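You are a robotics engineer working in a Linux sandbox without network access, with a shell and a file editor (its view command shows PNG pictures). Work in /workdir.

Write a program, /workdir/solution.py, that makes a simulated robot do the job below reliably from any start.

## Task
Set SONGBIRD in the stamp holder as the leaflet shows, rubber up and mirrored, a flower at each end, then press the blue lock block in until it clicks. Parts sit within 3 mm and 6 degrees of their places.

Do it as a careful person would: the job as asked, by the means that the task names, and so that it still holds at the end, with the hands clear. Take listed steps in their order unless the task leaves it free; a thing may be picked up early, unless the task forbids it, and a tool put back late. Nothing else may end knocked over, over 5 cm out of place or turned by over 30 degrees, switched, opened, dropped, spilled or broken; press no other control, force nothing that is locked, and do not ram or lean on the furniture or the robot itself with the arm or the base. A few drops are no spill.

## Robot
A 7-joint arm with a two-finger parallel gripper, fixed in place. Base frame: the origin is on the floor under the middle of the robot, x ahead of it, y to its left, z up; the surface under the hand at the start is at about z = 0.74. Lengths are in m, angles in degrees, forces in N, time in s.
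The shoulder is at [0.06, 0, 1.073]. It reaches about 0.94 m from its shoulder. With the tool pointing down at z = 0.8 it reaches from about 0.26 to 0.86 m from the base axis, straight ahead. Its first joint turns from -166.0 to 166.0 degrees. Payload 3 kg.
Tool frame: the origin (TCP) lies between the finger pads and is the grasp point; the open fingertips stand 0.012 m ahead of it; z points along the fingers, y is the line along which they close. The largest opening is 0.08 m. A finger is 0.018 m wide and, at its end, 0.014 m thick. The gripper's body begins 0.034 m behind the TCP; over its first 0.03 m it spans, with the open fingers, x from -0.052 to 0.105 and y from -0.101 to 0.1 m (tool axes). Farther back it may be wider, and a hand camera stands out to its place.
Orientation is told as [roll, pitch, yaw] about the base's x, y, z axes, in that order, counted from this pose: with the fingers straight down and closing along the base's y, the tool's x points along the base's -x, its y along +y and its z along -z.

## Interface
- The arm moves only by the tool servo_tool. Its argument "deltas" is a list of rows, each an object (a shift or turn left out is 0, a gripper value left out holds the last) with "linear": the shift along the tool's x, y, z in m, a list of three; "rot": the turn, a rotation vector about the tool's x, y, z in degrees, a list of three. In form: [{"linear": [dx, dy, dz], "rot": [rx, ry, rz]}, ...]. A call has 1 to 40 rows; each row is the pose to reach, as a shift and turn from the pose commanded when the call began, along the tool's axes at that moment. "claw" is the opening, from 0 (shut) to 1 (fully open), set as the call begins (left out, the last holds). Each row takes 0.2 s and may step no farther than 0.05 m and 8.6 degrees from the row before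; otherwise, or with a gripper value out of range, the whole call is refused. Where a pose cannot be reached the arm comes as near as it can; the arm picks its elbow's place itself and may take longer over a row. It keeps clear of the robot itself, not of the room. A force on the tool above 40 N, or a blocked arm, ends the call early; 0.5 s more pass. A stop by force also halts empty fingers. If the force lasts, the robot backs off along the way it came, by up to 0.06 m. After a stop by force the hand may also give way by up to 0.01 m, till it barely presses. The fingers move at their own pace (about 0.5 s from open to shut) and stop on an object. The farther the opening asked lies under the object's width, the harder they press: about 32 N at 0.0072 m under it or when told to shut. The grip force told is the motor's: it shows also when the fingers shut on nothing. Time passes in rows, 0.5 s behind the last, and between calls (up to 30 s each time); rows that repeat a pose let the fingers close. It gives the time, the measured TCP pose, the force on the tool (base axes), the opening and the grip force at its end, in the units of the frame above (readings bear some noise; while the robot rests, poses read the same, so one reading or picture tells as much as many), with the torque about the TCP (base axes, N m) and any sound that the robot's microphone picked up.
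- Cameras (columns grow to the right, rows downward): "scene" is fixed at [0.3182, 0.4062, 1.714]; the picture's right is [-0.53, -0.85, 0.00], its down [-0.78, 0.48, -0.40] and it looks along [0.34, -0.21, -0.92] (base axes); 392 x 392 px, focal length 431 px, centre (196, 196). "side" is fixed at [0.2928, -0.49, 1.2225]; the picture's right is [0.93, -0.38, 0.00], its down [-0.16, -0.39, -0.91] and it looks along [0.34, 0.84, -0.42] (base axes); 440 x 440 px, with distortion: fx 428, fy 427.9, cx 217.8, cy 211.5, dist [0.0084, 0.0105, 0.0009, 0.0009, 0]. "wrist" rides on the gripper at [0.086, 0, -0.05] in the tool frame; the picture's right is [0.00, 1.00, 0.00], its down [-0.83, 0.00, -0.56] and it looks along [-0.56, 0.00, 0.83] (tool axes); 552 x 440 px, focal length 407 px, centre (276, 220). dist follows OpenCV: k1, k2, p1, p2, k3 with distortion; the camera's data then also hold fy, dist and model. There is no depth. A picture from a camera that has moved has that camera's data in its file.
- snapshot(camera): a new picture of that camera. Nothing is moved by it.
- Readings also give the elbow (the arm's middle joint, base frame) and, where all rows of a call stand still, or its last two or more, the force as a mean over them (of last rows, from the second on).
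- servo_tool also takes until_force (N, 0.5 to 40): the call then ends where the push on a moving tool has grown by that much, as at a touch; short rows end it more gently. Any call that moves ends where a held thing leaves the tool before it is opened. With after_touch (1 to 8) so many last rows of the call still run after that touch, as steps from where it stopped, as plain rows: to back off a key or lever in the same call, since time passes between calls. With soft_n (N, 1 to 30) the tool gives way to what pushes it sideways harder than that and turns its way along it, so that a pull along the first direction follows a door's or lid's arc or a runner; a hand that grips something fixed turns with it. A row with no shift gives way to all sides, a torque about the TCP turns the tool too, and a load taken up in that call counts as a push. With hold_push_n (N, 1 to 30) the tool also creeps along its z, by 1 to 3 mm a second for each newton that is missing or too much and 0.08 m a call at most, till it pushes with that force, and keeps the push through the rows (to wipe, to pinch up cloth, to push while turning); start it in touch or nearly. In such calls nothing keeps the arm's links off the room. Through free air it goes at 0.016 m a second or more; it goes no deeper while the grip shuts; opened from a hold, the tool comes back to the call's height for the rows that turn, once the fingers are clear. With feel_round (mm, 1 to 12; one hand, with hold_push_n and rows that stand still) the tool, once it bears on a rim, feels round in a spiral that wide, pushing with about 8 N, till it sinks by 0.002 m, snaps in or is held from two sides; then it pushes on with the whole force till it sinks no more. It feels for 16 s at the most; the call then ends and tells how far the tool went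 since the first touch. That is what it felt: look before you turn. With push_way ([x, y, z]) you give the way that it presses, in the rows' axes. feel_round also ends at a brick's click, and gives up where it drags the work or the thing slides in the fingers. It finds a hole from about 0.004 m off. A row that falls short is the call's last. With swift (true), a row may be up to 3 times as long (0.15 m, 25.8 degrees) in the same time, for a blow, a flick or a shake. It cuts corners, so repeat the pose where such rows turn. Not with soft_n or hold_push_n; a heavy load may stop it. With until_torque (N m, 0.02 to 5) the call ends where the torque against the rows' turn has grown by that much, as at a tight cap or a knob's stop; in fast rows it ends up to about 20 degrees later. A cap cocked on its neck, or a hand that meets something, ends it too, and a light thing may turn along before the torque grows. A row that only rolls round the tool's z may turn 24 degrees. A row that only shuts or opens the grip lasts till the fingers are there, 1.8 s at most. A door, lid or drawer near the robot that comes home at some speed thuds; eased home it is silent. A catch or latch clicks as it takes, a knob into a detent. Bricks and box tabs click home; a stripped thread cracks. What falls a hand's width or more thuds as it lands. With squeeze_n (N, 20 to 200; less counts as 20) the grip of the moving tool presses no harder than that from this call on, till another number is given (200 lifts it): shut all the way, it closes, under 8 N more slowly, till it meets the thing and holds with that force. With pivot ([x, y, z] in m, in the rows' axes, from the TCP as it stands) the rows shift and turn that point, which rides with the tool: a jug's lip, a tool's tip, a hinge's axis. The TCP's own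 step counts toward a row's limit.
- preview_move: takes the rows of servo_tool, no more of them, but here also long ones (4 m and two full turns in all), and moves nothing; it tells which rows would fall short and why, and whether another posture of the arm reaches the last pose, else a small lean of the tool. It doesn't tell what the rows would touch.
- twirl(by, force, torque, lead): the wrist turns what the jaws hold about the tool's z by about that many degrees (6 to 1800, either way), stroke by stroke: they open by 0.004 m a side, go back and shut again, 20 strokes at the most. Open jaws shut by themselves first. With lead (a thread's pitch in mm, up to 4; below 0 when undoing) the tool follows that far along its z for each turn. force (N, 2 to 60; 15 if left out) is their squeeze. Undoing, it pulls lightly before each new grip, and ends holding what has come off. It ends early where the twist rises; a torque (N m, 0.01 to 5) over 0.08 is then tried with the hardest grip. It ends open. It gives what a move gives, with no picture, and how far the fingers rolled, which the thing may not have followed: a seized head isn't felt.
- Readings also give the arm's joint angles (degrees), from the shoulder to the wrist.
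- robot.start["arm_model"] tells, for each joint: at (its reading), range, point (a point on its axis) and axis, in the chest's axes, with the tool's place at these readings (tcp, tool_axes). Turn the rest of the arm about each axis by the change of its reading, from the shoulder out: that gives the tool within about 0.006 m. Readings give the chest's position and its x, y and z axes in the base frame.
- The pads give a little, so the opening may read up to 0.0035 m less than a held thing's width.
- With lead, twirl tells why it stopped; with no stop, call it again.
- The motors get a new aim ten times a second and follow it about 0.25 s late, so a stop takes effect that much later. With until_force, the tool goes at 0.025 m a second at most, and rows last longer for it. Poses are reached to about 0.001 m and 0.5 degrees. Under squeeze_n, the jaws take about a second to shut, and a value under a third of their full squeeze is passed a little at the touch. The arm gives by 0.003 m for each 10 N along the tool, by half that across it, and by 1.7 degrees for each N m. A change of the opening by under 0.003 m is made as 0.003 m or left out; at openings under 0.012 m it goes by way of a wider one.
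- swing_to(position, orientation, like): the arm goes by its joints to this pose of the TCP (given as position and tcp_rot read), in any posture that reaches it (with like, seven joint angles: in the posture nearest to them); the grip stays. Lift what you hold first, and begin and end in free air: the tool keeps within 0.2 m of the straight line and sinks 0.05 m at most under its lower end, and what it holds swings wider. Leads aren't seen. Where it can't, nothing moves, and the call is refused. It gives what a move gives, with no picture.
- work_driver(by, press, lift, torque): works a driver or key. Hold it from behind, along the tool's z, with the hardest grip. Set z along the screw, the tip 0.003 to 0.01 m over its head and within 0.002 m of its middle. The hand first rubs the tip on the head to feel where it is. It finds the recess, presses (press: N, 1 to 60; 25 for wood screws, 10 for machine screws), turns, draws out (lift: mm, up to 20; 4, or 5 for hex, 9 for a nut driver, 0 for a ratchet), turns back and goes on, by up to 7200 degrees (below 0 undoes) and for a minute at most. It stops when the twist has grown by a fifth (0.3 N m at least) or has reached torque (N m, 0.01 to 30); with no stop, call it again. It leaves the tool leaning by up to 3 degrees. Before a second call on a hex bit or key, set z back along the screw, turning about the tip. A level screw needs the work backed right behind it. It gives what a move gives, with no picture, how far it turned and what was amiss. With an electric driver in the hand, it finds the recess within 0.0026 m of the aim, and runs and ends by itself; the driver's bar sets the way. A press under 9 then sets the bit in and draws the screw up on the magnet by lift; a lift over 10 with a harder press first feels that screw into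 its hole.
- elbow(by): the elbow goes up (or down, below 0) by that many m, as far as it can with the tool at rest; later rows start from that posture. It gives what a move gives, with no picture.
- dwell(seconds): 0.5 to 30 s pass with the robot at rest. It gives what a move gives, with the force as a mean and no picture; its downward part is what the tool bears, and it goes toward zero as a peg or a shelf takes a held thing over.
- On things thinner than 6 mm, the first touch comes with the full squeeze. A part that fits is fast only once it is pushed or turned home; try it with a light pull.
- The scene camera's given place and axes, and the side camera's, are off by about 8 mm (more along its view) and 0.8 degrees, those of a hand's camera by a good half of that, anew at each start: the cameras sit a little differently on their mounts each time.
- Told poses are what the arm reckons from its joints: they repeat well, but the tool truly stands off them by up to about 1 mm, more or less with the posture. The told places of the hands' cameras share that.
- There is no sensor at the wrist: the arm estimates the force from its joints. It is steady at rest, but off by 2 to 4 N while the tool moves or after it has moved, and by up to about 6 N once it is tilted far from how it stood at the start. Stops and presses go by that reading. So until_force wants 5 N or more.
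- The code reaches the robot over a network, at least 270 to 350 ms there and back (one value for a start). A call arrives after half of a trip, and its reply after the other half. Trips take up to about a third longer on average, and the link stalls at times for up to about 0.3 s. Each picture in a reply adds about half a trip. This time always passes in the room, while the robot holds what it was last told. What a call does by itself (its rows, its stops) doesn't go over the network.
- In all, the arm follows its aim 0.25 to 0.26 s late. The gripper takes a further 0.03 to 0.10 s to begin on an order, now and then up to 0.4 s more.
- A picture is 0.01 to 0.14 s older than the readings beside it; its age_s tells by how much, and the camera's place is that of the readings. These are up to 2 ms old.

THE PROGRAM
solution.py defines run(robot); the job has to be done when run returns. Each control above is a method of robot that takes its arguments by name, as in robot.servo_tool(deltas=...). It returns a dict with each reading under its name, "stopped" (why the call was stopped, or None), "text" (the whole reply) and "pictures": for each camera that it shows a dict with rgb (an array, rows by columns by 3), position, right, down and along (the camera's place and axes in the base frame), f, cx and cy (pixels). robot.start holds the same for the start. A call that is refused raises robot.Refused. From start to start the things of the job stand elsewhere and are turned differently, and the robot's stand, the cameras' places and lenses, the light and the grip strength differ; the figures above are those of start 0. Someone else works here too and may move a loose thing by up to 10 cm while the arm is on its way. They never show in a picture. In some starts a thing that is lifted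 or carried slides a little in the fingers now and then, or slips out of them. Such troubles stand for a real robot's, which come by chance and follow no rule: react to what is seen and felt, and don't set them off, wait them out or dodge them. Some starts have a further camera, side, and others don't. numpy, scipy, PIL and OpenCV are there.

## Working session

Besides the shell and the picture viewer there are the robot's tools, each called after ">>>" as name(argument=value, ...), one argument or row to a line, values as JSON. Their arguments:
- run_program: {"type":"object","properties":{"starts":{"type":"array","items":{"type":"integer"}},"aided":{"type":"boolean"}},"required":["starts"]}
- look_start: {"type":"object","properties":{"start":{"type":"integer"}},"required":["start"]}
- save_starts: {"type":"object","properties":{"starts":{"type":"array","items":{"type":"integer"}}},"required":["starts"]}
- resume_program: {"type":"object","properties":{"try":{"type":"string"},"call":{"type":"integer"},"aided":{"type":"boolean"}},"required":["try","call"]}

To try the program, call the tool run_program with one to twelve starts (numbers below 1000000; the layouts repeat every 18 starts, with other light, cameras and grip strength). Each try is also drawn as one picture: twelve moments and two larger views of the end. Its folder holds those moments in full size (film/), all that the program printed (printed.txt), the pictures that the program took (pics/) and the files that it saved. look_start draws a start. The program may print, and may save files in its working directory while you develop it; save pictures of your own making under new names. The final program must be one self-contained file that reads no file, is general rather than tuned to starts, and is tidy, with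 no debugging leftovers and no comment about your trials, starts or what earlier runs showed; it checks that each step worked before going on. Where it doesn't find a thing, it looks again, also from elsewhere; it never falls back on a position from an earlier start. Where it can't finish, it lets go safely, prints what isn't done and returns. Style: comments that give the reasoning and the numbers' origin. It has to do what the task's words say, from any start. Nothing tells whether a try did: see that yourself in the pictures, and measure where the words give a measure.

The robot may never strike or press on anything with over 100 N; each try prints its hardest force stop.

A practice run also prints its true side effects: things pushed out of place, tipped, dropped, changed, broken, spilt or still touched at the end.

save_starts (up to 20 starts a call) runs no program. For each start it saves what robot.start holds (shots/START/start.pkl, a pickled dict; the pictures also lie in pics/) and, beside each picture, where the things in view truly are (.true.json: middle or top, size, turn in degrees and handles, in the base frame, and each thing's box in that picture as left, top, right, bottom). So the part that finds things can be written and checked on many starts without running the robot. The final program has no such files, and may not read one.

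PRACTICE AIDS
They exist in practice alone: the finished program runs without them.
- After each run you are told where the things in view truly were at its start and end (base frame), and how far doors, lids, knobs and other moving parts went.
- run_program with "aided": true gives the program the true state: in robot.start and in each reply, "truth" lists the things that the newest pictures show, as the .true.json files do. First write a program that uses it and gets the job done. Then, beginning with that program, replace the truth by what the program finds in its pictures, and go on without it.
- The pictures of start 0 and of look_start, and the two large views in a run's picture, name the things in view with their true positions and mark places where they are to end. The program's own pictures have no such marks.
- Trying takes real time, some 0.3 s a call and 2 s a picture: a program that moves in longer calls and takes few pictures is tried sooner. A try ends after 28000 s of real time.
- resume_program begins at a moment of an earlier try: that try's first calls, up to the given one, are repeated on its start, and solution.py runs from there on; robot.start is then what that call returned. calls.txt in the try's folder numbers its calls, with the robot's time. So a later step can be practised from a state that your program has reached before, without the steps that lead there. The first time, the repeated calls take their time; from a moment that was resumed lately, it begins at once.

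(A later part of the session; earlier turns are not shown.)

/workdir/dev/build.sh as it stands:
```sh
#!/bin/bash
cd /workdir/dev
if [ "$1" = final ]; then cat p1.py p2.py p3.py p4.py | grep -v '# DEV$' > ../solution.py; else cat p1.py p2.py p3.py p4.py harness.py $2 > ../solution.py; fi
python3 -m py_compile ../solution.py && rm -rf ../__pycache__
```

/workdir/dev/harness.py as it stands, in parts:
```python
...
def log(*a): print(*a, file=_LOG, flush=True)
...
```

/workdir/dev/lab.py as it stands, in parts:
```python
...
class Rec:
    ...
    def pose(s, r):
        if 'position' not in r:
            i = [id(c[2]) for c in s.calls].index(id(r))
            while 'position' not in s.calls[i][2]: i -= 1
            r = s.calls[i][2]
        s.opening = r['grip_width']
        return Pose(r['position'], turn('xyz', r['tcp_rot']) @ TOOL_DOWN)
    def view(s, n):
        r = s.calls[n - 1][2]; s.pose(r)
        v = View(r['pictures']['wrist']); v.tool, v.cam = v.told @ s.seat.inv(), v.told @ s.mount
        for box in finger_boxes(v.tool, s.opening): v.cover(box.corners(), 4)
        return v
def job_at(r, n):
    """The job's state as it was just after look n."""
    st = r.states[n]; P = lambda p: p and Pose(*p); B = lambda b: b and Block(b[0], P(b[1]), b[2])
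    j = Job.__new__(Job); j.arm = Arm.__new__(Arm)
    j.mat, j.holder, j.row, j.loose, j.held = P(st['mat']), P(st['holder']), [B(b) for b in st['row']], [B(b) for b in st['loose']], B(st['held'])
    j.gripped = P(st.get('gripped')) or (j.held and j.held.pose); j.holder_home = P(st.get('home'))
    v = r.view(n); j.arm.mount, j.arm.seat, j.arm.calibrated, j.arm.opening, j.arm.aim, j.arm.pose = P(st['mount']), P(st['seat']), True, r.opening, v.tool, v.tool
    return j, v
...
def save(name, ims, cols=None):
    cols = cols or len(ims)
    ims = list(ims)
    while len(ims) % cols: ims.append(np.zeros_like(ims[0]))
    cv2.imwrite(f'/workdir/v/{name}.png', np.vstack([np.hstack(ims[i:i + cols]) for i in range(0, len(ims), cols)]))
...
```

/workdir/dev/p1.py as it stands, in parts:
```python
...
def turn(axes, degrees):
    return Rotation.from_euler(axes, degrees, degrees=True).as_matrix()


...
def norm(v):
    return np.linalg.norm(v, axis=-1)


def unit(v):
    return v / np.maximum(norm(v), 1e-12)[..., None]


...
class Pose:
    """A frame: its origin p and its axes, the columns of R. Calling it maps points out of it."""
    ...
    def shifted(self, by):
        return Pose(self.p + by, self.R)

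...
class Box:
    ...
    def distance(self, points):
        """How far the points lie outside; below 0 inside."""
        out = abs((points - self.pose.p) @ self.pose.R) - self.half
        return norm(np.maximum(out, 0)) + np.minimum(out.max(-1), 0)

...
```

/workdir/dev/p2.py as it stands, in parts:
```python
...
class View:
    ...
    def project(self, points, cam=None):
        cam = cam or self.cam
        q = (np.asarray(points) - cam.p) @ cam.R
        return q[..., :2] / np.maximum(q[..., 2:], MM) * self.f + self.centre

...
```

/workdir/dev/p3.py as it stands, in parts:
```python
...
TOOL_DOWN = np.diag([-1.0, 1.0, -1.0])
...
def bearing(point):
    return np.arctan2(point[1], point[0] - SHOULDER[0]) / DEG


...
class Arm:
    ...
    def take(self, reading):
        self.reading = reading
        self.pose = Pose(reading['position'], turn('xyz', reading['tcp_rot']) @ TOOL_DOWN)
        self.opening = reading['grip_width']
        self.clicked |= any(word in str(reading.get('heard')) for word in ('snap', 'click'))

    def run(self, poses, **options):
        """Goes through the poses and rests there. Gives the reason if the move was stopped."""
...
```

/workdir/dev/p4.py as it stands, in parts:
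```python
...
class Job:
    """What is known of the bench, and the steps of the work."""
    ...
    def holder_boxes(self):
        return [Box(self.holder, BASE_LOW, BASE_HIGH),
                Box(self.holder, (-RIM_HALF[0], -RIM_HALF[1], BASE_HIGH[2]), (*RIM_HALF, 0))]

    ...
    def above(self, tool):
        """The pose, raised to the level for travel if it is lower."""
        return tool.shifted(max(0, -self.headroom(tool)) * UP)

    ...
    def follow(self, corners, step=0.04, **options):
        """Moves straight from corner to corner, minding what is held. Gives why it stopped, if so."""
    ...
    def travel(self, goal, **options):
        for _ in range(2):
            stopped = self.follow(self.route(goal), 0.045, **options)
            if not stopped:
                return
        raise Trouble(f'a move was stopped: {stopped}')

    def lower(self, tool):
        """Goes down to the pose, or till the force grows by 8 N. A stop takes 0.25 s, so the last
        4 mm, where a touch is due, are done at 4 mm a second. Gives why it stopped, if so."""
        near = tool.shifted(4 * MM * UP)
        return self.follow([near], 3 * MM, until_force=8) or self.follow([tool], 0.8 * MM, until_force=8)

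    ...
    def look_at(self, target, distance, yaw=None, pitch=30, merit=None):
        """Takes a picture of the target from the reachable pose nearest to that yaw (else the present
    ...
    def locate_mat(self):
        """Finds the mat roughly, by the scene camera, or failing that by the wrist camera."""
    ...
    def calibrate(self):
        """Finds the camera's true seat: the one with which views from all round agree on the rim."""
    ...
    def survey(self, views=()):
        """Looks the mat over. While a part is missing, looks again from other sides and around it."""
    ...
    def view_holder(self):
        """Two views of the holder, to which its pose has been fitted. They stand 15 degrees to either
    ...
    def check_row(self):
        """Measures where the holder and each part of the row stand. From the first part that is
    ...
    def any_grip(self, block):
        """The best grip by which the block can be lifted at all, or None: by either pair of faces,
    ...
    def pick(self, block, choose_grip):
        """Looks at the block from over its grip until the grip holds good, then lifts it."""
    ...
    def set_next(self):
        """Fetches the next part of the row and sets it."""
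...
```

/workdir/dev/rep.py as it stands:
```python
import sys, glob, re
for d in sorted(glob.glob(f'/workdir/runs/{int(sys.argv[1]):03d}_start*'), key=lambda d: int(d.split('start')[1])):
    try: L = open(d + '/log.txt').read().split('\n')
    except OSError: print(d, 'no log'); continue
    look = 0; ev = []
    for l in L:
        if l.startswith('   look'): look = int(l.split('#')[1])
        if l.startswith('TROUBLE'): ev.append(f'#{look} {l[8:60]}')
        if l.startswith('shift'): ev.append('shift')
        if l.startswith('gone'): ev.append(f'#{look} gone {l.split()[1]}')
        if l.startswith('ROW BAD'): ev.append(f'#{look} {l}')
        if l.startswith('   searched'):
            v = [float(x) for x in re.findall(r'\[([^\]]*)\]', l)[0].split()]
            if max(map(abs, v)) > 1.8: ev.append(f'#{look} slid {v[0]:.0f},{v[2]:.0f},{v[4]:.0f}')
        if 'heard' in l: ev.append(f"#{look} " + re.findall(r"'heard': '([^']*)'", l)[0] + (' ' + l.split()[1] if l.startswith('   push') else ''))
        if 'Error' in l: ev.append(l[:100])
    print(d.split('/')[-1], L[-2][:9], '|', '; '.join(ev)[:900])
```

View /workdir/v/a.png

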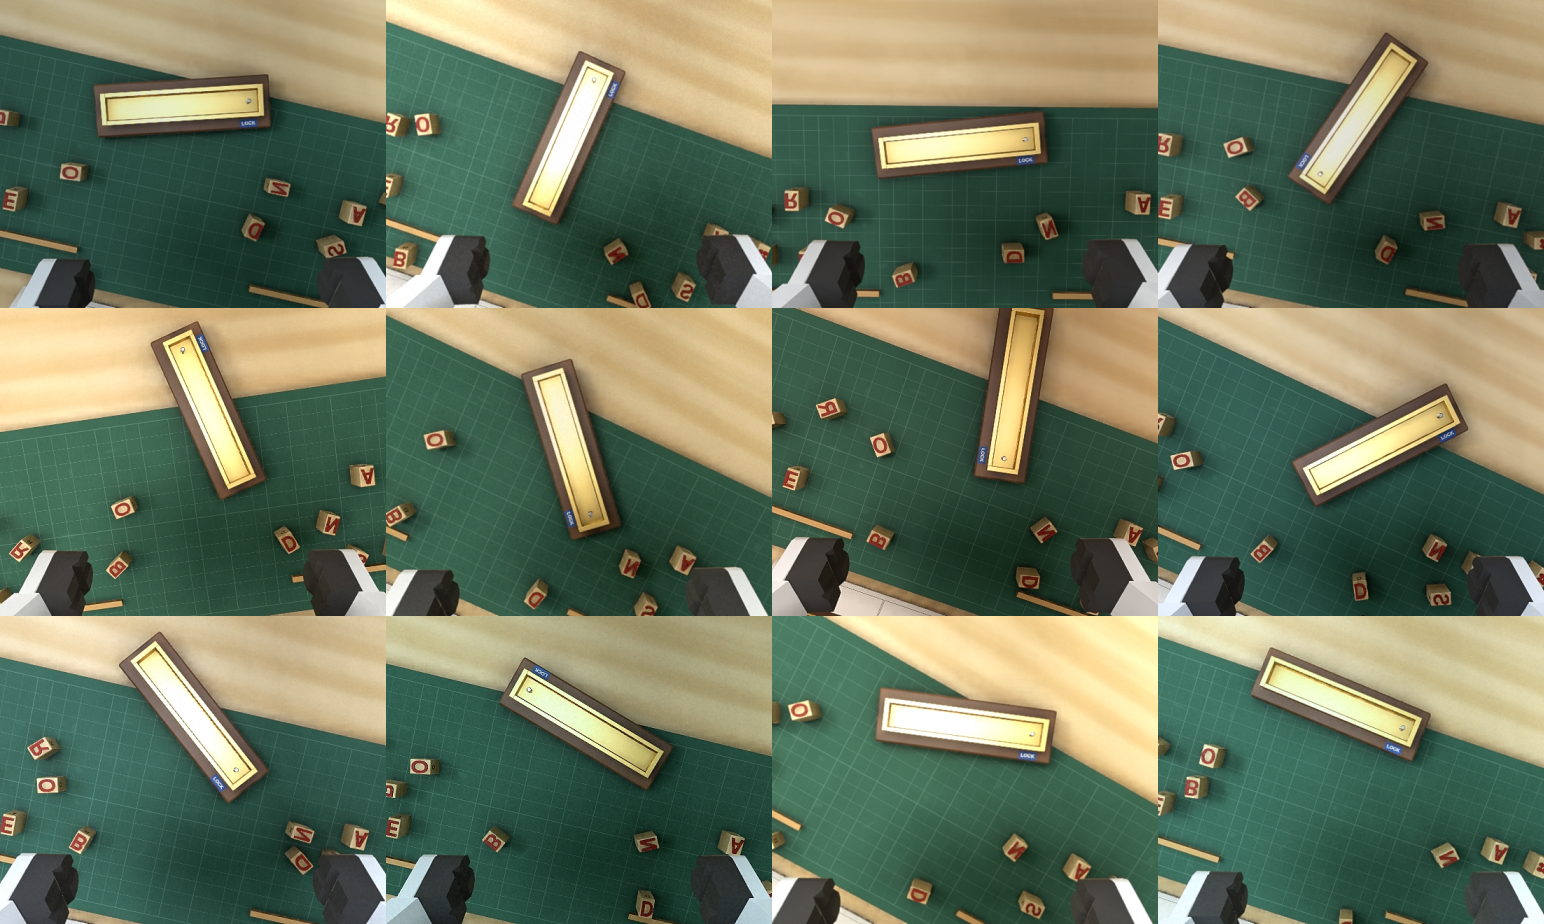

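```bash
cd /workdir/dev; python3 - <<'EOF'
from lab import *
L=pickle.load(open('leaf.pkl','rb')); T=pickle.load(open('truths.pkl','rb'))
print(type(L), type(T)); print(L[0]); print([t['name'] for t in (T[0].values() if isinstance(T[0],dict) else T[0])])
EOF
cat t12.py | head -40
```

```text
<class 'tuple'> <class 'dict'>
{0: {'name': 'word stamp leaflet', 'centre': [0.952, 0.262, 0.873], 'size': [0.42, 0.193, 0.265], 'yaw': -90.0, 'tilt': 0, 'foot_top_z': [0.74, 1.005]}, 4: {'name': 'word stamp leaflet', 'centre': [0.789, 0.616, 0.873], 'size': [0.42, 0.193, 0.265], 'yaw': -46.0, 'tilt': 0, 'foot_top_z': [0.74, 1.005]}, 5: {'name': 'word stamp leaflet', 'centre': [0.723, 0.681, 0.873], 'size': [0.42, 0.193, 0.265], 'yaw': -45.0, 'tilt': 0, 'foot_top_z': [0.74, 1.005]}, 17: {'name': 'word stamp leaflet', 'centre': [0.948, 0.143, 0.873], 'size': [0.42, 0.193, 0.265], 'yaw': -91.0, 'tilt': 0, 'foot_top_z': [0.74, 1.005]}, 1: {'name': 'word stamp leaflet', 'centre': [0.943, 0.17, 0.873], 'size': [0.42, 0.193, 0.265], 'yaw': -90.0, 'tilt': 0, 'foot_top_z': [0.74, 1.005]}, 2: {'name': 'word stamp leaflet', 'centre': [0.733, 0.679, 0.873], 'size': [0.42, 0.193, 0.265], 'yaw': -45.0, 'tilt': 0, 'foot_top_z': [0.74, 1.005]}, 3: {'name': 'word stamp leaflet', 'centre': [0.995, 0.158, 0.873], 'size': [0.42, 0.193, 0.265], 'yaw': -89.0, 'tilt': 0, 'foot_top_z': [0.74, 1.005]}, 6: {'name': 'word stamp leaflet', 'centre': [0.945, 0.151, 0.873], 'size': [0.42, 0.193, 0.265], 'yaw': -89.0, 'tilt': 0, 'foot_top_z': [0.74, 1.005]}, 7: {'name': 'word stamp leaflet', 'centre': [0.943, 0.22, 0.873], 'size': [0.42, 0.193, 0.265], 'yaw': -90.0, 'tilt': 0, 'foot_top_z': [0.74, 1.005]}, 8: {'name': 'word stamp leaflet', 'centre': [0.943, 0.22, 0.873], 'size': [0.42, 0.193, 0.265], 'yaw': -90.0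, 'tilt': 0, 'foot_top_z': [0.74, 1.005]}, 9: {'name': 'word stamp leaflet', 'centre': [0.943, 0.12, 0.873], 'size': [0.42, 0.193, 0.265], 'yaw': -90.0, 'tilt': 0, 'foot_top_z': [0.74, 1.005]}, 10: {'name': 'word stamp leaflet', 'centre': [0.945, 0.129, 0.873], 'size': [0.42, 0.193, 0.265], 'yaw': -89.0, 'tilt': 0, 'foot_top_z': [0.74, 1.005]}, 11: {'name': 'word stamp leaflet', 'centre': [0.951, 0.262, 0.873], 'size': [0.42, 0.193, 0.265], 'yaw': -90.0, 'tilt': 0, 'foot_top_z': [0.74, 1.005]}, 12: {'name': 'word stamp leaflet', 'centre': [0.943, 0.17, 0.873], 'size': [0.42, 0.193, 0.265], 'yaw': -90.0, 'tilt': 0, 'foot_top_z': [0.74, 1.005]}}
['brass stamp holder', 'flower block', 'letter d block', 'letter r block', 'letter i block', 'letter b block', 'letter g block', 'letter n block', 'letter o block', 'letter s block', 'flower block', 'blue lock block', 'letter a block', 'word stamp project board']
from lab import *
import os
LT = {}; ALL = {}
for d in sorted(glob.glob('/workdir/runs/01[45]_start*')):
    s = int(d.split('start')[1]); start, calls = pickle.load(open(d + '/calls.pkl', 'rb'))
    for n, k, r in calls[:60]:
        for t in r.get('truth', []):
            if 'leaflet' in t['name']: LT[s % 18] = t
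            if 'board' in t['name']: ALL[s % 18] = t
for k in sorted(LT):
    M = Pose(ALL[k]['centre'], turn('z', ALL[k]['yaw'] + 90)); t = LT[k]
    print(k, M.inv()(t['centre']) / MM, t['yaw'] - ALL[k]['yaw'], t['size'], t['tilt'], t['foot_top_z'])
pickle.dump((LT, ALL), open('leaf.pkl', 'wb'))
r = Rec(15, 24)
for n in (17, 19, 21, 23): print(n, r.calls[n - 1][0])
```

```bash
cd /workdir/dev; cat > x5.py <<'EOF'
def _run(robot):
    j = Job(robot); j.locate_mat(); j.survey(j.calibrate())
    rng = np.random.default_rng(int(abs(j.holder.p[0]) * 1e6))
    out = dict(leaf=[], drops=[])
    for y in (0.15, -0.15):
        spot = j.mat([0.19, y, 0.03]); j.look_at(spot, 0.35, j.mat.yaw, 0); out['leaf'].append(len(_CALLS))
    def elbow():
        if abs(j.arm.reading['joint angles'][2]) > 30: j.arm.take(robot.elbow(by=0.3)); j.arm.aim = j.arm.pose
    try:
        for _ in range(3):
            j.set_next(); j.check_row(); elbow()
    except Trouble as t:
        log('TROUBLE', t); j.held = None; j.follow([j.above(j.arm.aim)])
    H = j.holder
    plans = [('G', H([0.03, rng.uniform(-.012, .012), 0])), ('N', H([-0.07, rng.uniform(-.01, .01), 0])), ('O', H([rng.uniform(-.02, .08), rng.choice([-1, 1]) * rng.uniform(.025, .042), 0])),
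             ('S', j.mat([-0.18, -0.25, 0])), ('I', j.mat([-0.08, 0.25, 0])), ('lock', j.mat([-0.08, -0.28, 0])), ('B', j.mat([-0.16, 0.33, 0])), ('flower', None)]
    for kind, spot in plans:
        try:
            bs = [b for b in j.loose if b.kind == kind and j.any_grip(b)]
            if not bs: continue
            b = bs[0]
            if spot is None: spot = [o for o in j.loose if o.kind in 'AET'][0].pose.p + [0.008, 0.004, 0]
            elbow(); j.view_holder(); ref = len(_CALLS)
            j.pick(b, lambda: j.any_grip(b))
            tool = j.above(Pose([spot[0], spot[1], 0.7], turn('yz', [rng.uniform(-5, 35), bearing(spot) + rng.uniform(-45, 135)]) @ TOOL_DOWN))
            way = 0.02 * unit(np.r_[rng.normal(size=2), 0])
            j.travel(tool.shifted(-2 * way)); j.held = None
            j.arm.run([tool.shifted(k * way) for k in (-1, 0, 1)], claw=0.7)
            j.look_at(spot, 0.3); wide = len(_CALLS)
            T = [t for t in _TRUTH['now'] if 'block' in t['name'] and kind.lower() in t['name'].split()]
            t = min(T, key=lambda t: norm(np.array(t['centre']) - spot)); log('DROP', kind, t)
            c = np.array(t['centre']) + rng.normal(size=3) * 0.005; close = []
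            for way in (-60, 30, 120, 175):
                j.look_at(c, 0.2, bearing(c) + way, 0); close.append(len(_CALLS))
            out['drops'].append(dict(kind=kind, ref=ref, wide=wide, close=close, truth=t, spot=spot))
        except (Trouble, ValueError) as t:
            log('TROUBLE', t); j.held = None; j.follow([j.above(j.arm.aim)])
    pickle.dump(out, open('out.pkl', 'wb'))
EOF
./build.sh dev x5.py
```

```text
(no output)
```

>>> run_program(
  starts=[13,14,33,34,24,25],
  aided=true,
)

```text
start 13: the program ran to its end; ended at 446 s after 251 calls; force stops 0; side effects: none; picture: runs/017_start13/film.png
truly, at the start (base frame, m): brass stamp holder middle [0.446, 0.433, 0.763], turned -38.0 degrees; flower block middle [0.31, 0.67, 0.762], turned -48.0 degrees; letter d block middle [0.52, 0.605, 0.762], turned -77.0 degrees; letter r block middle [0.685, 0.309, 0.762], turned -9.0 degrees; letter i block middle [0.441, 0.792, 0.762], turned -126.0 degrees; letter b block middle [0.65, 0.436, 0.762], turned -18.0 degrees; letter g block middle [0.777, 0.299, 0.762], turned -149.0 degrees; letter n block middle [0.443, 0.548, 0.762], turned -148.0 degrees; letter o block middle [0.631, 0.373, 0.762], turned 56.0 degrees; letter s block middle [0.487, 0.721, 0.762], turned -63.0 degrees; flower block middle [0.735, 0.213, 0.762], turned -97.0 degrees; blue lock block middle [0.808, 0.255, 0.761], turned -168.0 degrees; letter a block middle [0.352, 0.628, 0.762], turned -45.0 degrees; word stamp project board middle [0.532, 0.49, 0.747], turned -45.0 degrees; letter t block middle [0.334, 0.759, 0.762], turned -49.0 degrees
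truly, at the end (base frame, m): brass stamp holder middle [0.446, 0.434, 0.763], turned -38.0 degrees; flower block middle [0.31, 0.67, 0.762], turned -48.0 degrees; letter d block middle [0.391, 0.477, 0.78], turned -38.0 degrees; letter r block middle [0.405, 0.466, 0.78], turned -38.0 degrees; letter i block middle [0.327, 0.634, 0.754], turned 43.0 degrees; letter b block middle [0.156, 0.627, 0.754], turned -90.0 degrees; letter g block middle [0.431, 0.446, 0.785], turned 171.0 degrees; letter n block middle [0.308, 0.533, 0.757], turned -137.0 degrees; letter o block middle [0.553, 0.313, 0.762], turned 62.0 degrees; letter s block middle [0.5, 0.228, 0.748], turned -99.0 degrees; flower block middle [0.378, 0.487, 0.78], turned -38.0 degrees; blue lock block middle [0.674, 0.182, 0.76], turned -136.0 degrees; letter a block middle [0.355, 0.627, 0.762], turned -37.0 degrees; letter t block middle [0.334, 0.759, 0.762], turned -49.0 degrees; word stamp project board middle [0.532, 0.49, 0.747], turned -45.0 degrees; word stamp leaflet middle [0.723, 0.681, 0.873], turned -45.0 degrees

start 14: the program ran to its end; ended at 563 s after 300 calls; force stops 0; side effects: none; picture: runs/017_start14/film.png
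truly, at the start (base frame, m): brass stamp holder middle [0.548, 0.158, 0.763], turned 124.0 degrees; flower block middle [0.641, 0.462, 0.762], turned -95.0 degrees; letter d block middle [0.794, 0.348, 0.762], turned 97.0 degrees; letter r block middle [0.639, -0.053, 0.762], turned -173.0 degrees; letter i block middle [0.717, 0.424, 0.762], turned -86.0 degrees; letter b block middle [0.744, 0.06, 0.762], turned -10.0 degrees; letter g block middle [0.708, -0.145, 0.762], turned 80.0 degrees; letter n block middle [0.672, 0.265, 0.762], turned 20.0 degrees; letter o block middle [0.67, 0.008, 0.762], turned -156.0 degrees; letter s block middle [0.719, 0.385, 0.762], turned -96.0 degrees; flower block middle [0.656, -0.133, 0.762], turned -124.0 degrees; blue lock block middle [0.759, -0.233, 0.761], turned -143.0 degrees
truly, at the end (base frame, m): brass stamp holder middle [0.548, 0.158, 0.763], turned 124.0 degrees; flower block middle [0.668, -0.095, 0.762], turned 178.0 degrees; letter d block middle [0.587, 0.1, 0.78], turned 123.0 degrees; letter r block middle [0.577, 0.115, 0.78], turned 123.0 degrees; letter i block middle [0.6, 0.461, 0.754], turned 0.0 degrees; letter b block middle [0.446, 0.47, 0.749], turned -90.0 degrees; letter g block middle [0.6, 0.253, 0.762], turned -107.0 degrees; letter n block middle [0.557, 0.154, 0.781], turned -149.0 degrees; letter o block middle [0.324, 0.17, 0.749], turned -62.0 degrees; letter s block middle [0.356, -0.115, 0.748], turned 13.0 degrees; flower block middle [0.596, 0.086, 0.78], turned -55.0 degrees; blue lock block middle [0.566, -0.074, 0.76], turned 0.0 degrees; letter e block middle [0.708, -0.035, 0.762], turned -91.0 degrees; word stamp project board middle [0.663, 0.176, 0.747], turned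 -92.0 degrees; word stamp leaflet middle [0.946, 0.207, 0.873], turned -89.0 degrees

start 33: the program ran to its end; ended at 416 s after 236 calls; force stops 0; side effects: none; picture: runs/017_start33/film.png
truly, at the start (base frame, m): brass stamp holder middle [0.666, 0.125, 0.763], turned 179.0 degrees; flower block middle [0.693, 0.355, 0.762], turned -93.0 degrees; letter d block middle [0.751, 0.201, 0.762], turned -101.0 degrees; letter r block middle [0.687, -0.17, 0.762], turned -107.0 degrees; letter i block middle [0.807, 0.318, 0.762], turned -14.0 degrees; letter b block middle [0.781, -0.042, 0.762], turned -165.0 degrees; letter g block middle [0.733, -0.192, 0.762], turned -10.0 degrees; letter n block middle [0.684, 0.189, 0.762], turned 57.0 degrees; letter o block middle [0.693, -0.095, 0.762], turned -89.0 degrees; letter s block middle [0.773, 0.28, 0.762], turned -94.0 degrees; flower block middle [0.693, -0.215, 0.762], turned -88.0 degrees; blue lock block middle [0.796, -0.247, 0.761], turned -179.0 degrees
truly, at the end (base frame, m): brass stamp holder middle [0.666, 0.125, 0.763], turned 179.0 degrees; flower block middle [0.653, 0.225, 0.757], turned -9.0 degrees; letter d block middle [0.736, 0.125, 0.78], turned 179.0 degrees; letter r block middle [0.649, -0.127, 0.762], turned -110.0 degrees; letter i block middle [0.669, 0.383, 0.754], turned 172.0 degrees; letter b block middle [0.781, -0.046, 0.762], turned -162.0 degrees; letter g block middle [0.701, 0.126, 0.78], turned 78.0 degrees; letter n block middle [0.804, -0.025, 0.757], turned -9.0 degrees; letter o block middle [0.598, 0.125, 0.783], turned -57.0 degrees; letter s block middle [0.422, -0.166, 0.748], turned -75.0 degrees; flower block middle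 [0.752, 0.124, 0.78], turned 179.0 degrees; blue lock block middle [0.545, -0.25, 0.753], turned -5.0 degrees; letter a block middle [0.693, 0.295, 0.762], turned -90.0 degrees; word stamp project board middle [0.723, 0.07, 0.747], turned -90.0 degrees; letter t block middle [0.773, 0.4, 0.762], turned -94.0 degrees; word stamp leaflet middle [0.996, 0.101, 0.873], turned -91.0 degrees

start 34: the program ran to its end; ended at 483 s after 267 calls; force stops 0; side effects: none; picture: runs/017_start34/film.png
truly, at the start (base frame, m): brass stamp holder middle [0.541, 0.244, 0.763], turned -111.0 degrees; flower block middle [0.655, 0.5, 0.762], turned 127.0 degrees; letter d block middle [0.769, 0.306, 0.762], turned -3.0 degrees; letter r block middle [0.636, -0.012, 0.762], turned -103.0 degrees; letter i block middle [0.785, 0.464, 0.762], turned 157.0 degrees; letter b block middle [0.663, 0.043, 0.762], turned 107.0 degrees; letter g block middle [0.676, -0.059, 0.762], turned -91.0 degrees; letter n block middle [0.656, 0.398, 0.762], turned 88.0 degrees; letter o block middle [0.647, 0.128, 0.762], turned -24.0 degrees; letter s block middle [0.711, 0.412, 0.762], turned -5.0 degrees; flower block middle [0.63, -0.081, 0.762], turned -97.0 degrees; blue lock block middle [0.707, -0.13, 0.761], turned -161.0 degrees; word stamp project board middle [0.639, 0.213, 0.747], turned -93.0 degrees; letter a block middle [0.62, 0.44, 0.762], turned -93.0 degrees
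truly, at the end (base frame, m): brass stamp holder middle [0.541, 0.244, 0.763], turned -111.0 degrees; flower block middle [0.681, 0.358, 0.762], turned 53.0 degrees; letter d block middle [0.567, 0.309, 0.78], turned -111.0 degrees; letter r block middle [0.56, 0.292, 0.78], turned -111.0 degrees; letter i block middle [0.785, 0.464, 0.762], turned 157.0 degrees; letter b block middle [0.474, 0.648, 0.749], turned -64.0 degrees; letter g block middle [0.585, 0.167, 0.758], turned -5.0 degrees; letter n block middle [0.608, 0.248, 0.762], turned 31.0 degrees; letter o block middle [0.453, 0.228, 0.749], turned 32.0 degrees; letter s block middle [0.419, -0.09, 0.748], turned 58.0 degrees; flower block middle [0.572, 0.324, 0.78], turned -112.0 degrees; blue lock block middle [0.579, -0.084, 0.76], turned 175.0 degrees; letter a block middle [0.62, 0.44, 0.762], turned -93.0 degrees; word stamp project board middle [0.639, 0.213, 0.747], turned -93.0 degrees; letter t block middle [0.704, 0.541, 0.762], turned -97.0 degrees; word stamp leaflet middle [0.939, 0.264, 0.873], turned -86.0 degrees

start 24: the program ran to its end; ended at 509 s after 278 calls; force stops 0; side effects: none; picture: runs/017_start24/film.png
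truly, at the start (base frame, m): brass stamp holder middle [0.567, 0.25, 0.763], turned 43.0 degrees; flower block middle [0.64, 0.49, 0.762], turned -33.0 degrees; letter d block middle [0.759, 0.292, 0.762], turned 77.0 degrees; letter r block middle [0.67, -0.026, 0.762], turned 44.0 degrees; letter i block middle [0.808, 0.464, 0.762], turned 41.0 degrees; letter b block middle [0.742, 0.084, 0.762], turned -123.0 degrees; letter g block middle [0.797, -0.088, 0.762], turned -137.0 degrees; letter n block middle [0.666, 0.384, 0.762], turned 96.0 degrees; letter o block middle [0.63, 0.091, 0.762], turned 39.0 degrees; letter s block middle [0.711, 0.431, 0.762], turned -93.0 degrees; flower block middle [0.653, -0.12, 0.762], turned 99.0 degrees; blue lock block middle [0.768, -0.171, 0.761], turned -123.0 degrees
truly, at the end (base frame, m): brass stamp holder middle [0.567, 0.25, 0.763], turned 43.0 degrees; flower block middle [0.738, 0.03, 0.757], turned 176.0 degrees; letter d block middle [0.516, 0.202, 0.78], turned 43.0 degrees; letter r block middle [0.528, 0.214, 0.78], turned 43.0 degrees; letter i block middle [0.808, 0.464, 0.762], turned 41.0 degrees; letter b block middle [0.44, 0.576, 0.753], turned 116.0 degrees; letter g block middle [0.525, 0.33, 0.762], turned -156.0 degrees; letter n block middle [0.581, 0.248, 0.784], turned -47.0 degrees; letter o block middle [0.601, 0.202, 0.758], turned -1.0 degrees; letter s block middle [0.47, -0.092, 0.748], turned -179.0 degrees; flower block middle [0.504, 0.19, 0.78], turned 43.0 degrees; blue lock block middle [0.648, -0.135, 0.761], turned 148.0 degrees; letter e block middle [0.72, 0.01, 0.762], turned -90.0 degrees; word stamp leaflet middle [0.945, 0.151, 0.873], turned -89.0 degrees; word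 stamp project board middle [0.666, 0.22, 0.747], turned -89.0 degrees; letter a block middle [0.63, 0.444, 0.762], turned -89.0 degrees

start 25: the program ran to its end; ended at 362 s after 201 calls; force stops 0; side effects: stamp flower is still touched; picture: runs/017_start25/film.png
truly, at the start (base frame, m): brass stamp holder middle [0.526, 0.237, 0.762], turned 11.0 degrees; flower block middle [0.654, 0.491, 0.762], turned -46.0 degrees; letter d block middle [0.747, 0.342, 0.762], turned -165.0 degrees; letter r block middle [0.623, 0.027, 0.762], turned 39.0 degrees; letter i block middle [0.723, 0.49, 0.762], turned -87.0 degrees; letter b block middle [0.761, 0.138, 0.762], turned -6.0 degrees; letter g block middle [0.813, -0.059, 0.762], turned 48.0 degrees; letter n block middle [0.678, 0.338, 0.762], turned -122.0 degrees; letter o block middle [0.644, 0.102, 0.762], turned -51.0 degrees; letter s block middle [0.748, 0.435, 0.762], turned -85.0 degrees; flower block middle [0.664, -0.044, 0.762], turned 34.0 degrees; blue lock block middle [0.741, -0.157, 0.761], turned 32.0 degrees; letter a block middle [0.643, 0.445, 0.762], turned -90.0 degrees
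truly, at the end (base frame, m): brass stamp holder middle [0.526, 0.237, 0.762], turned 11.0 degrees; flower block middle [0.654, 0.491, 0.816], turned -46.0 degrees; letter d block middle [0.725, 0.314, 0.762], turned -134.0 degrees; letter r block middle [0.623, 0.027, 0.762], turned 39.0 degrees; letter i block middle [0.586, 0.478, 0.754], turned 179.0 degrees; letter b block middle [0.754, 0.217, 0.762], turned -5.0 degrees; letter g block middle [0.813, -0.059, 0.762], turned 48.0 degrees; letter n block middle [0.297, 0.236, 0.753], turned 146.0 degrees; letter o block middle [0.455, 0.294, 0.753], turned 67.0 degrees; letter s block middle [0.469, 0.041, 0.748], turned 92.0 degrees; flower block middle [0.441, 0.22, 0.777], turned 12.0 degrees; blue lock block middle [0.543, -0.088, 0.761], turned -18.0 degrees; letter a block middle [0.643, 0.445, 0.762], turned -90.0 degrees; letter t block middle [0.723, 0.55, 0.762], turned -94.0 degrees; word stamp project board middle [0.673, 0.22, 0.747], turned -90.0 degrees; word stamp leaflet middle [0.943, 0.22, 0.873], turned -90.0 degrees
```

```bash
cd /workdir/dev; python3 rep.py 17; cat > drops.py <<'EOF'
from lab import *
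def all_drops(run=17, starts=(13,14,33,34,24,25)):
    for s in starts:
        r=Rec(run,s); out=pickle.load(open(r.dir+'/out.pkl','rb'))
        for d in out['drops']: yield s,r,d
def crop(v,c,h=60,k=2,im=None):
    u=np.round(v.project(np.array(c))).astype(int); im=v.rgb[...,::-1].astype(np.uint8) if im is None else im
    im=cv2.copyMakeBorder(im,300,300,300,300,cv2.BORDER_CONSTANT); u=np.clip(u,-200,700)+300
    return cv2.resize(im[u[1]-h:u[1]+h,u[0]-h:u[0]+h],None,fx=k,fy=k,interpolation=cv2.INTER_CUBIC)
EOF
python3 - <<'EOF'
from drops import *
ims=[]
for s,r,d in all_drops():
    t=d['truth']; print(s,d['kind'],t['centre'],t['tilt'],t['foot_top_z'],'moved',np.round(norm((np.array(t['centre'])-d['spot'])[:2])*1e3))
    j,_=job_at(r,d['wide'])
    if min(b.distance(np.array(t['centre'])) for b in j.holder_boxes())<0.02:
        for n in d['close']:
            im=crop(r.view(n),t['centre'],64,1.5); cv2.putText(im,f"{s}{d['kind']}",(3,15),0,.5,(0,255,255),1); ims.append(im)
save('a',ims,8)
EOF
```

```text
017_start13 cpu 14.60 | #147 gone O; #147 O is not where it was; #248 the fingers met something beside flower: stopped in 
017_start14 cpu 18.27 | #142 slid -0,2,-0; #190 slid -1,3,0; #216 slid 0,3,0; #240 slid -1,4,0; #264 slid -1,2,0
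017_start24 cpu 17.90 | 
017_start25 cpu 14.35 | #58 D slipped out of the fingers; #187 gone B; #187 B is not where it was; #200 found no free way
017_start33 cpu 15.87 | #73 R is not where it was; #109 found no free way; #114 thud; #210 the fingers met something beside B: stopped in row 7
017_start34 cpu 17.37 | #169 list.remove(x): x not in list; #177 thud
13 G [0.431, 0.446, 0.785] 52 [0.766, 0.803] moved 50.0
13 N [0.308, 0.533, 0.757] 90 [0.749, 0.766] moved 101.0
13 S [0.5, 0.228, 0.748] 90 [0.74, 0.757] moved 92.0
13 I [0.327, 0.635, 0.754] 90 [0.749, 0.76] moved 40.0
13 lock [0.674, 0.182, 0.76] 90 [0.749, 0.771] moved 51.0
13 B [0.156, 0.627, 0.754] 51 [0.739, 0.769] moved 35.0
14 G [0.6, 0.253, 0.762] 90 [0.749, 0.775] moved 90.0
14 N [0.557, 0.154, 0.781] 90 [0.767, 0.795] moved 62.0
14 O [0.324, 0.17, 0.749] 90 [0.74, 0.759] moved 176.0
14 S [0.356, -0.115, 0.748] 90 [0.74, 0.757] moved 129.0
14 I [0.6, 0.461, 0.754] 90 [0.749, 0.76] moved 34.0
14 lock [0.566, -0.074, 0.76] 90 [0.749, 0.771] moved 29.0
14 B [0.446, 0.47, 0.749] 90 [0.74, 0.757] moved 78.0
14 flower [0.668, -0.095, 0.762] 90 [0.749, 0.775] moved 76.0
33 G [0.701, 0.126, 0.78] 90 [0.767, 0.793] moved 65.0
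33 O [0.598, 0.125, 0.783] 62 [0.767, 0.799] moved 39.0
33 S [0.422, -0.166, 0.748] 90 [0.74, 0.757] moved 122.0
33 I [0.669, 0.382, 0.754] 90 [0.749, 0.76] moved 68.0
33 lock [0.545, -0.25, 0.753] 90 [0.74, 0.766] moved 105.0
33 flower [0.653, 0.225, 0.757] 90 [0.749, 0.764] moved 89.0
34 G [0.585, 0.167, 0.758] 90 [0.749, 0.767] moved 78.0
34 N [0.608, 0.248, 0.762] 90 [0.749, 0.775] moved 70.0
34 S [0.419, -0.09, 0.748] 90 [0.74, 0.757] moved 71.0
34 lock [0.579, -0.084, 0.76] 90 [0.749, 0.771] moved 43.0
34 B [0.474, 0.648, 0.749] 90 [0.74, 0.757] moved 98.0
34 flower [0.681, 0.358, 0.762] 90 [0.749, 0.775] moved 102.0
24 G [0.525, 0.33, 0.762] 180 [0.749, 0.775] moved 92.0
24 N [0.581, 0.248, 0.784] 66 [0.767, 0.802] moved 80.0
24 O [0.601, 0.202, 0.758] 90 [0.749, 0.768] moved 25.0
24 S [0.47, -0.092, 0.748] 90 [0.74, 0.757] moved 59.0
24 lock [0.648, -0.135, 0.761] 180 [0.749, 0.773] moved 92.0
24 B [0.44, 0.576, 0.753] 180 [0.74, 0.766] moved 64.0
24 flower [0.738, 0.03, 0.757] 90 [0.749, 0.764] moved 18.0
25 N [0.297, 0.236, 0.753] 0 [0.74, 0.766] moved 160.0
25 O [0.455, 0.294, 0.753] 180 [0.74, 0.766] moved 71.0
25 S [0.469, 0.041, 0.748] 90 [0.74, 0.757] moved 72.0
25 I [0.586, 0.478, 0.754] 90 [0.749, 0.76] moved 7.0
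25 lock [0.543, -0.088, 0.761] 180 [0.749, 0.773] moved 56.0
```

View /workdir/v/a.png

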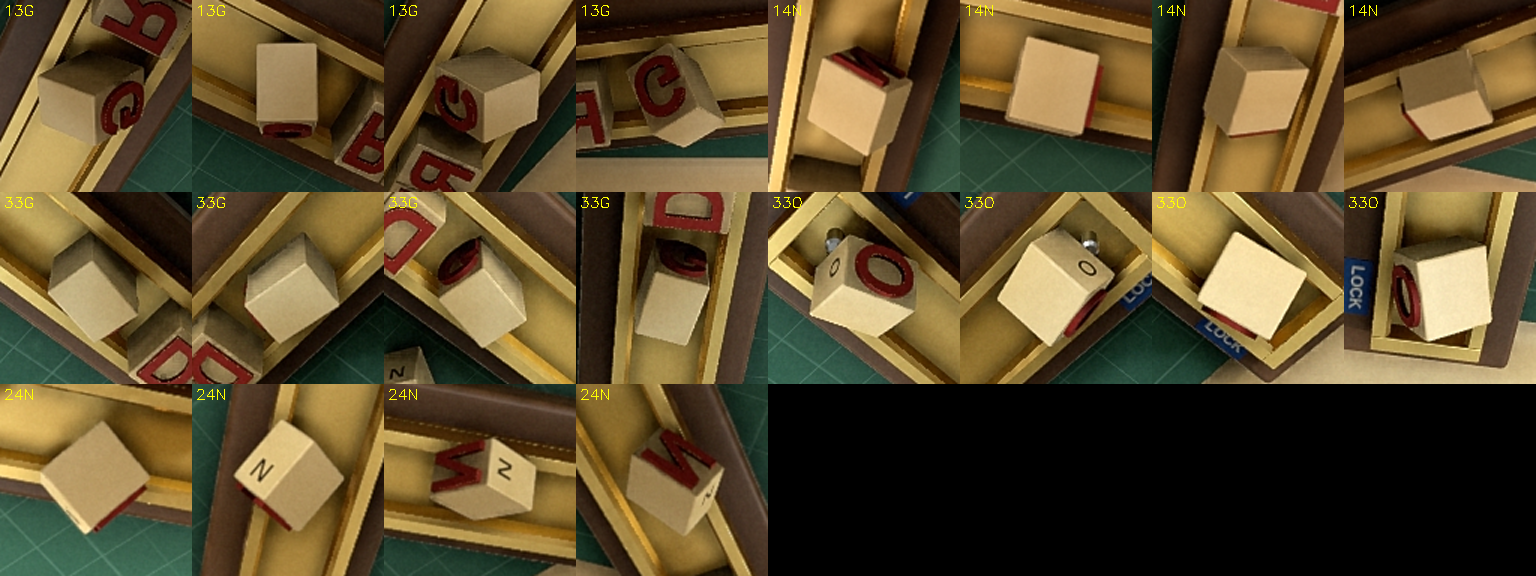

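```bash
cd /workdir/dev; python3 - <<'EOF'
from drops import *
ims=[]
for s,r,d in all_drops():
    t=d['truth']
    if t['foot_top_z'][0]<0.745 or d['kind']=='lock':
        for n in [d['wide']]+d['close'][::2]:
            im=crop(r.view(n),t['centre'],56,1.14); cv2.putText(im,f"{s}{d['kind']}",(3,15),0,.5,(0,255,255),1); ims.append(im)
save('a',ims,12)
ims=[]
for s in (13,14,33,34,24,25):
    r=Rec(17,s); out=pickle.load(open(r.dir+'/out.pkl','rb'))
    for n in out['leaf']: ims.append(cv2.resize(r.view(n).rgb[...,::-1].astype(np.uint8),None,fx=.66,fy=.66,interpolation=cv2.INTER_AREA))
save('b',ims,4)
EOF
```

```text
(no output)
```

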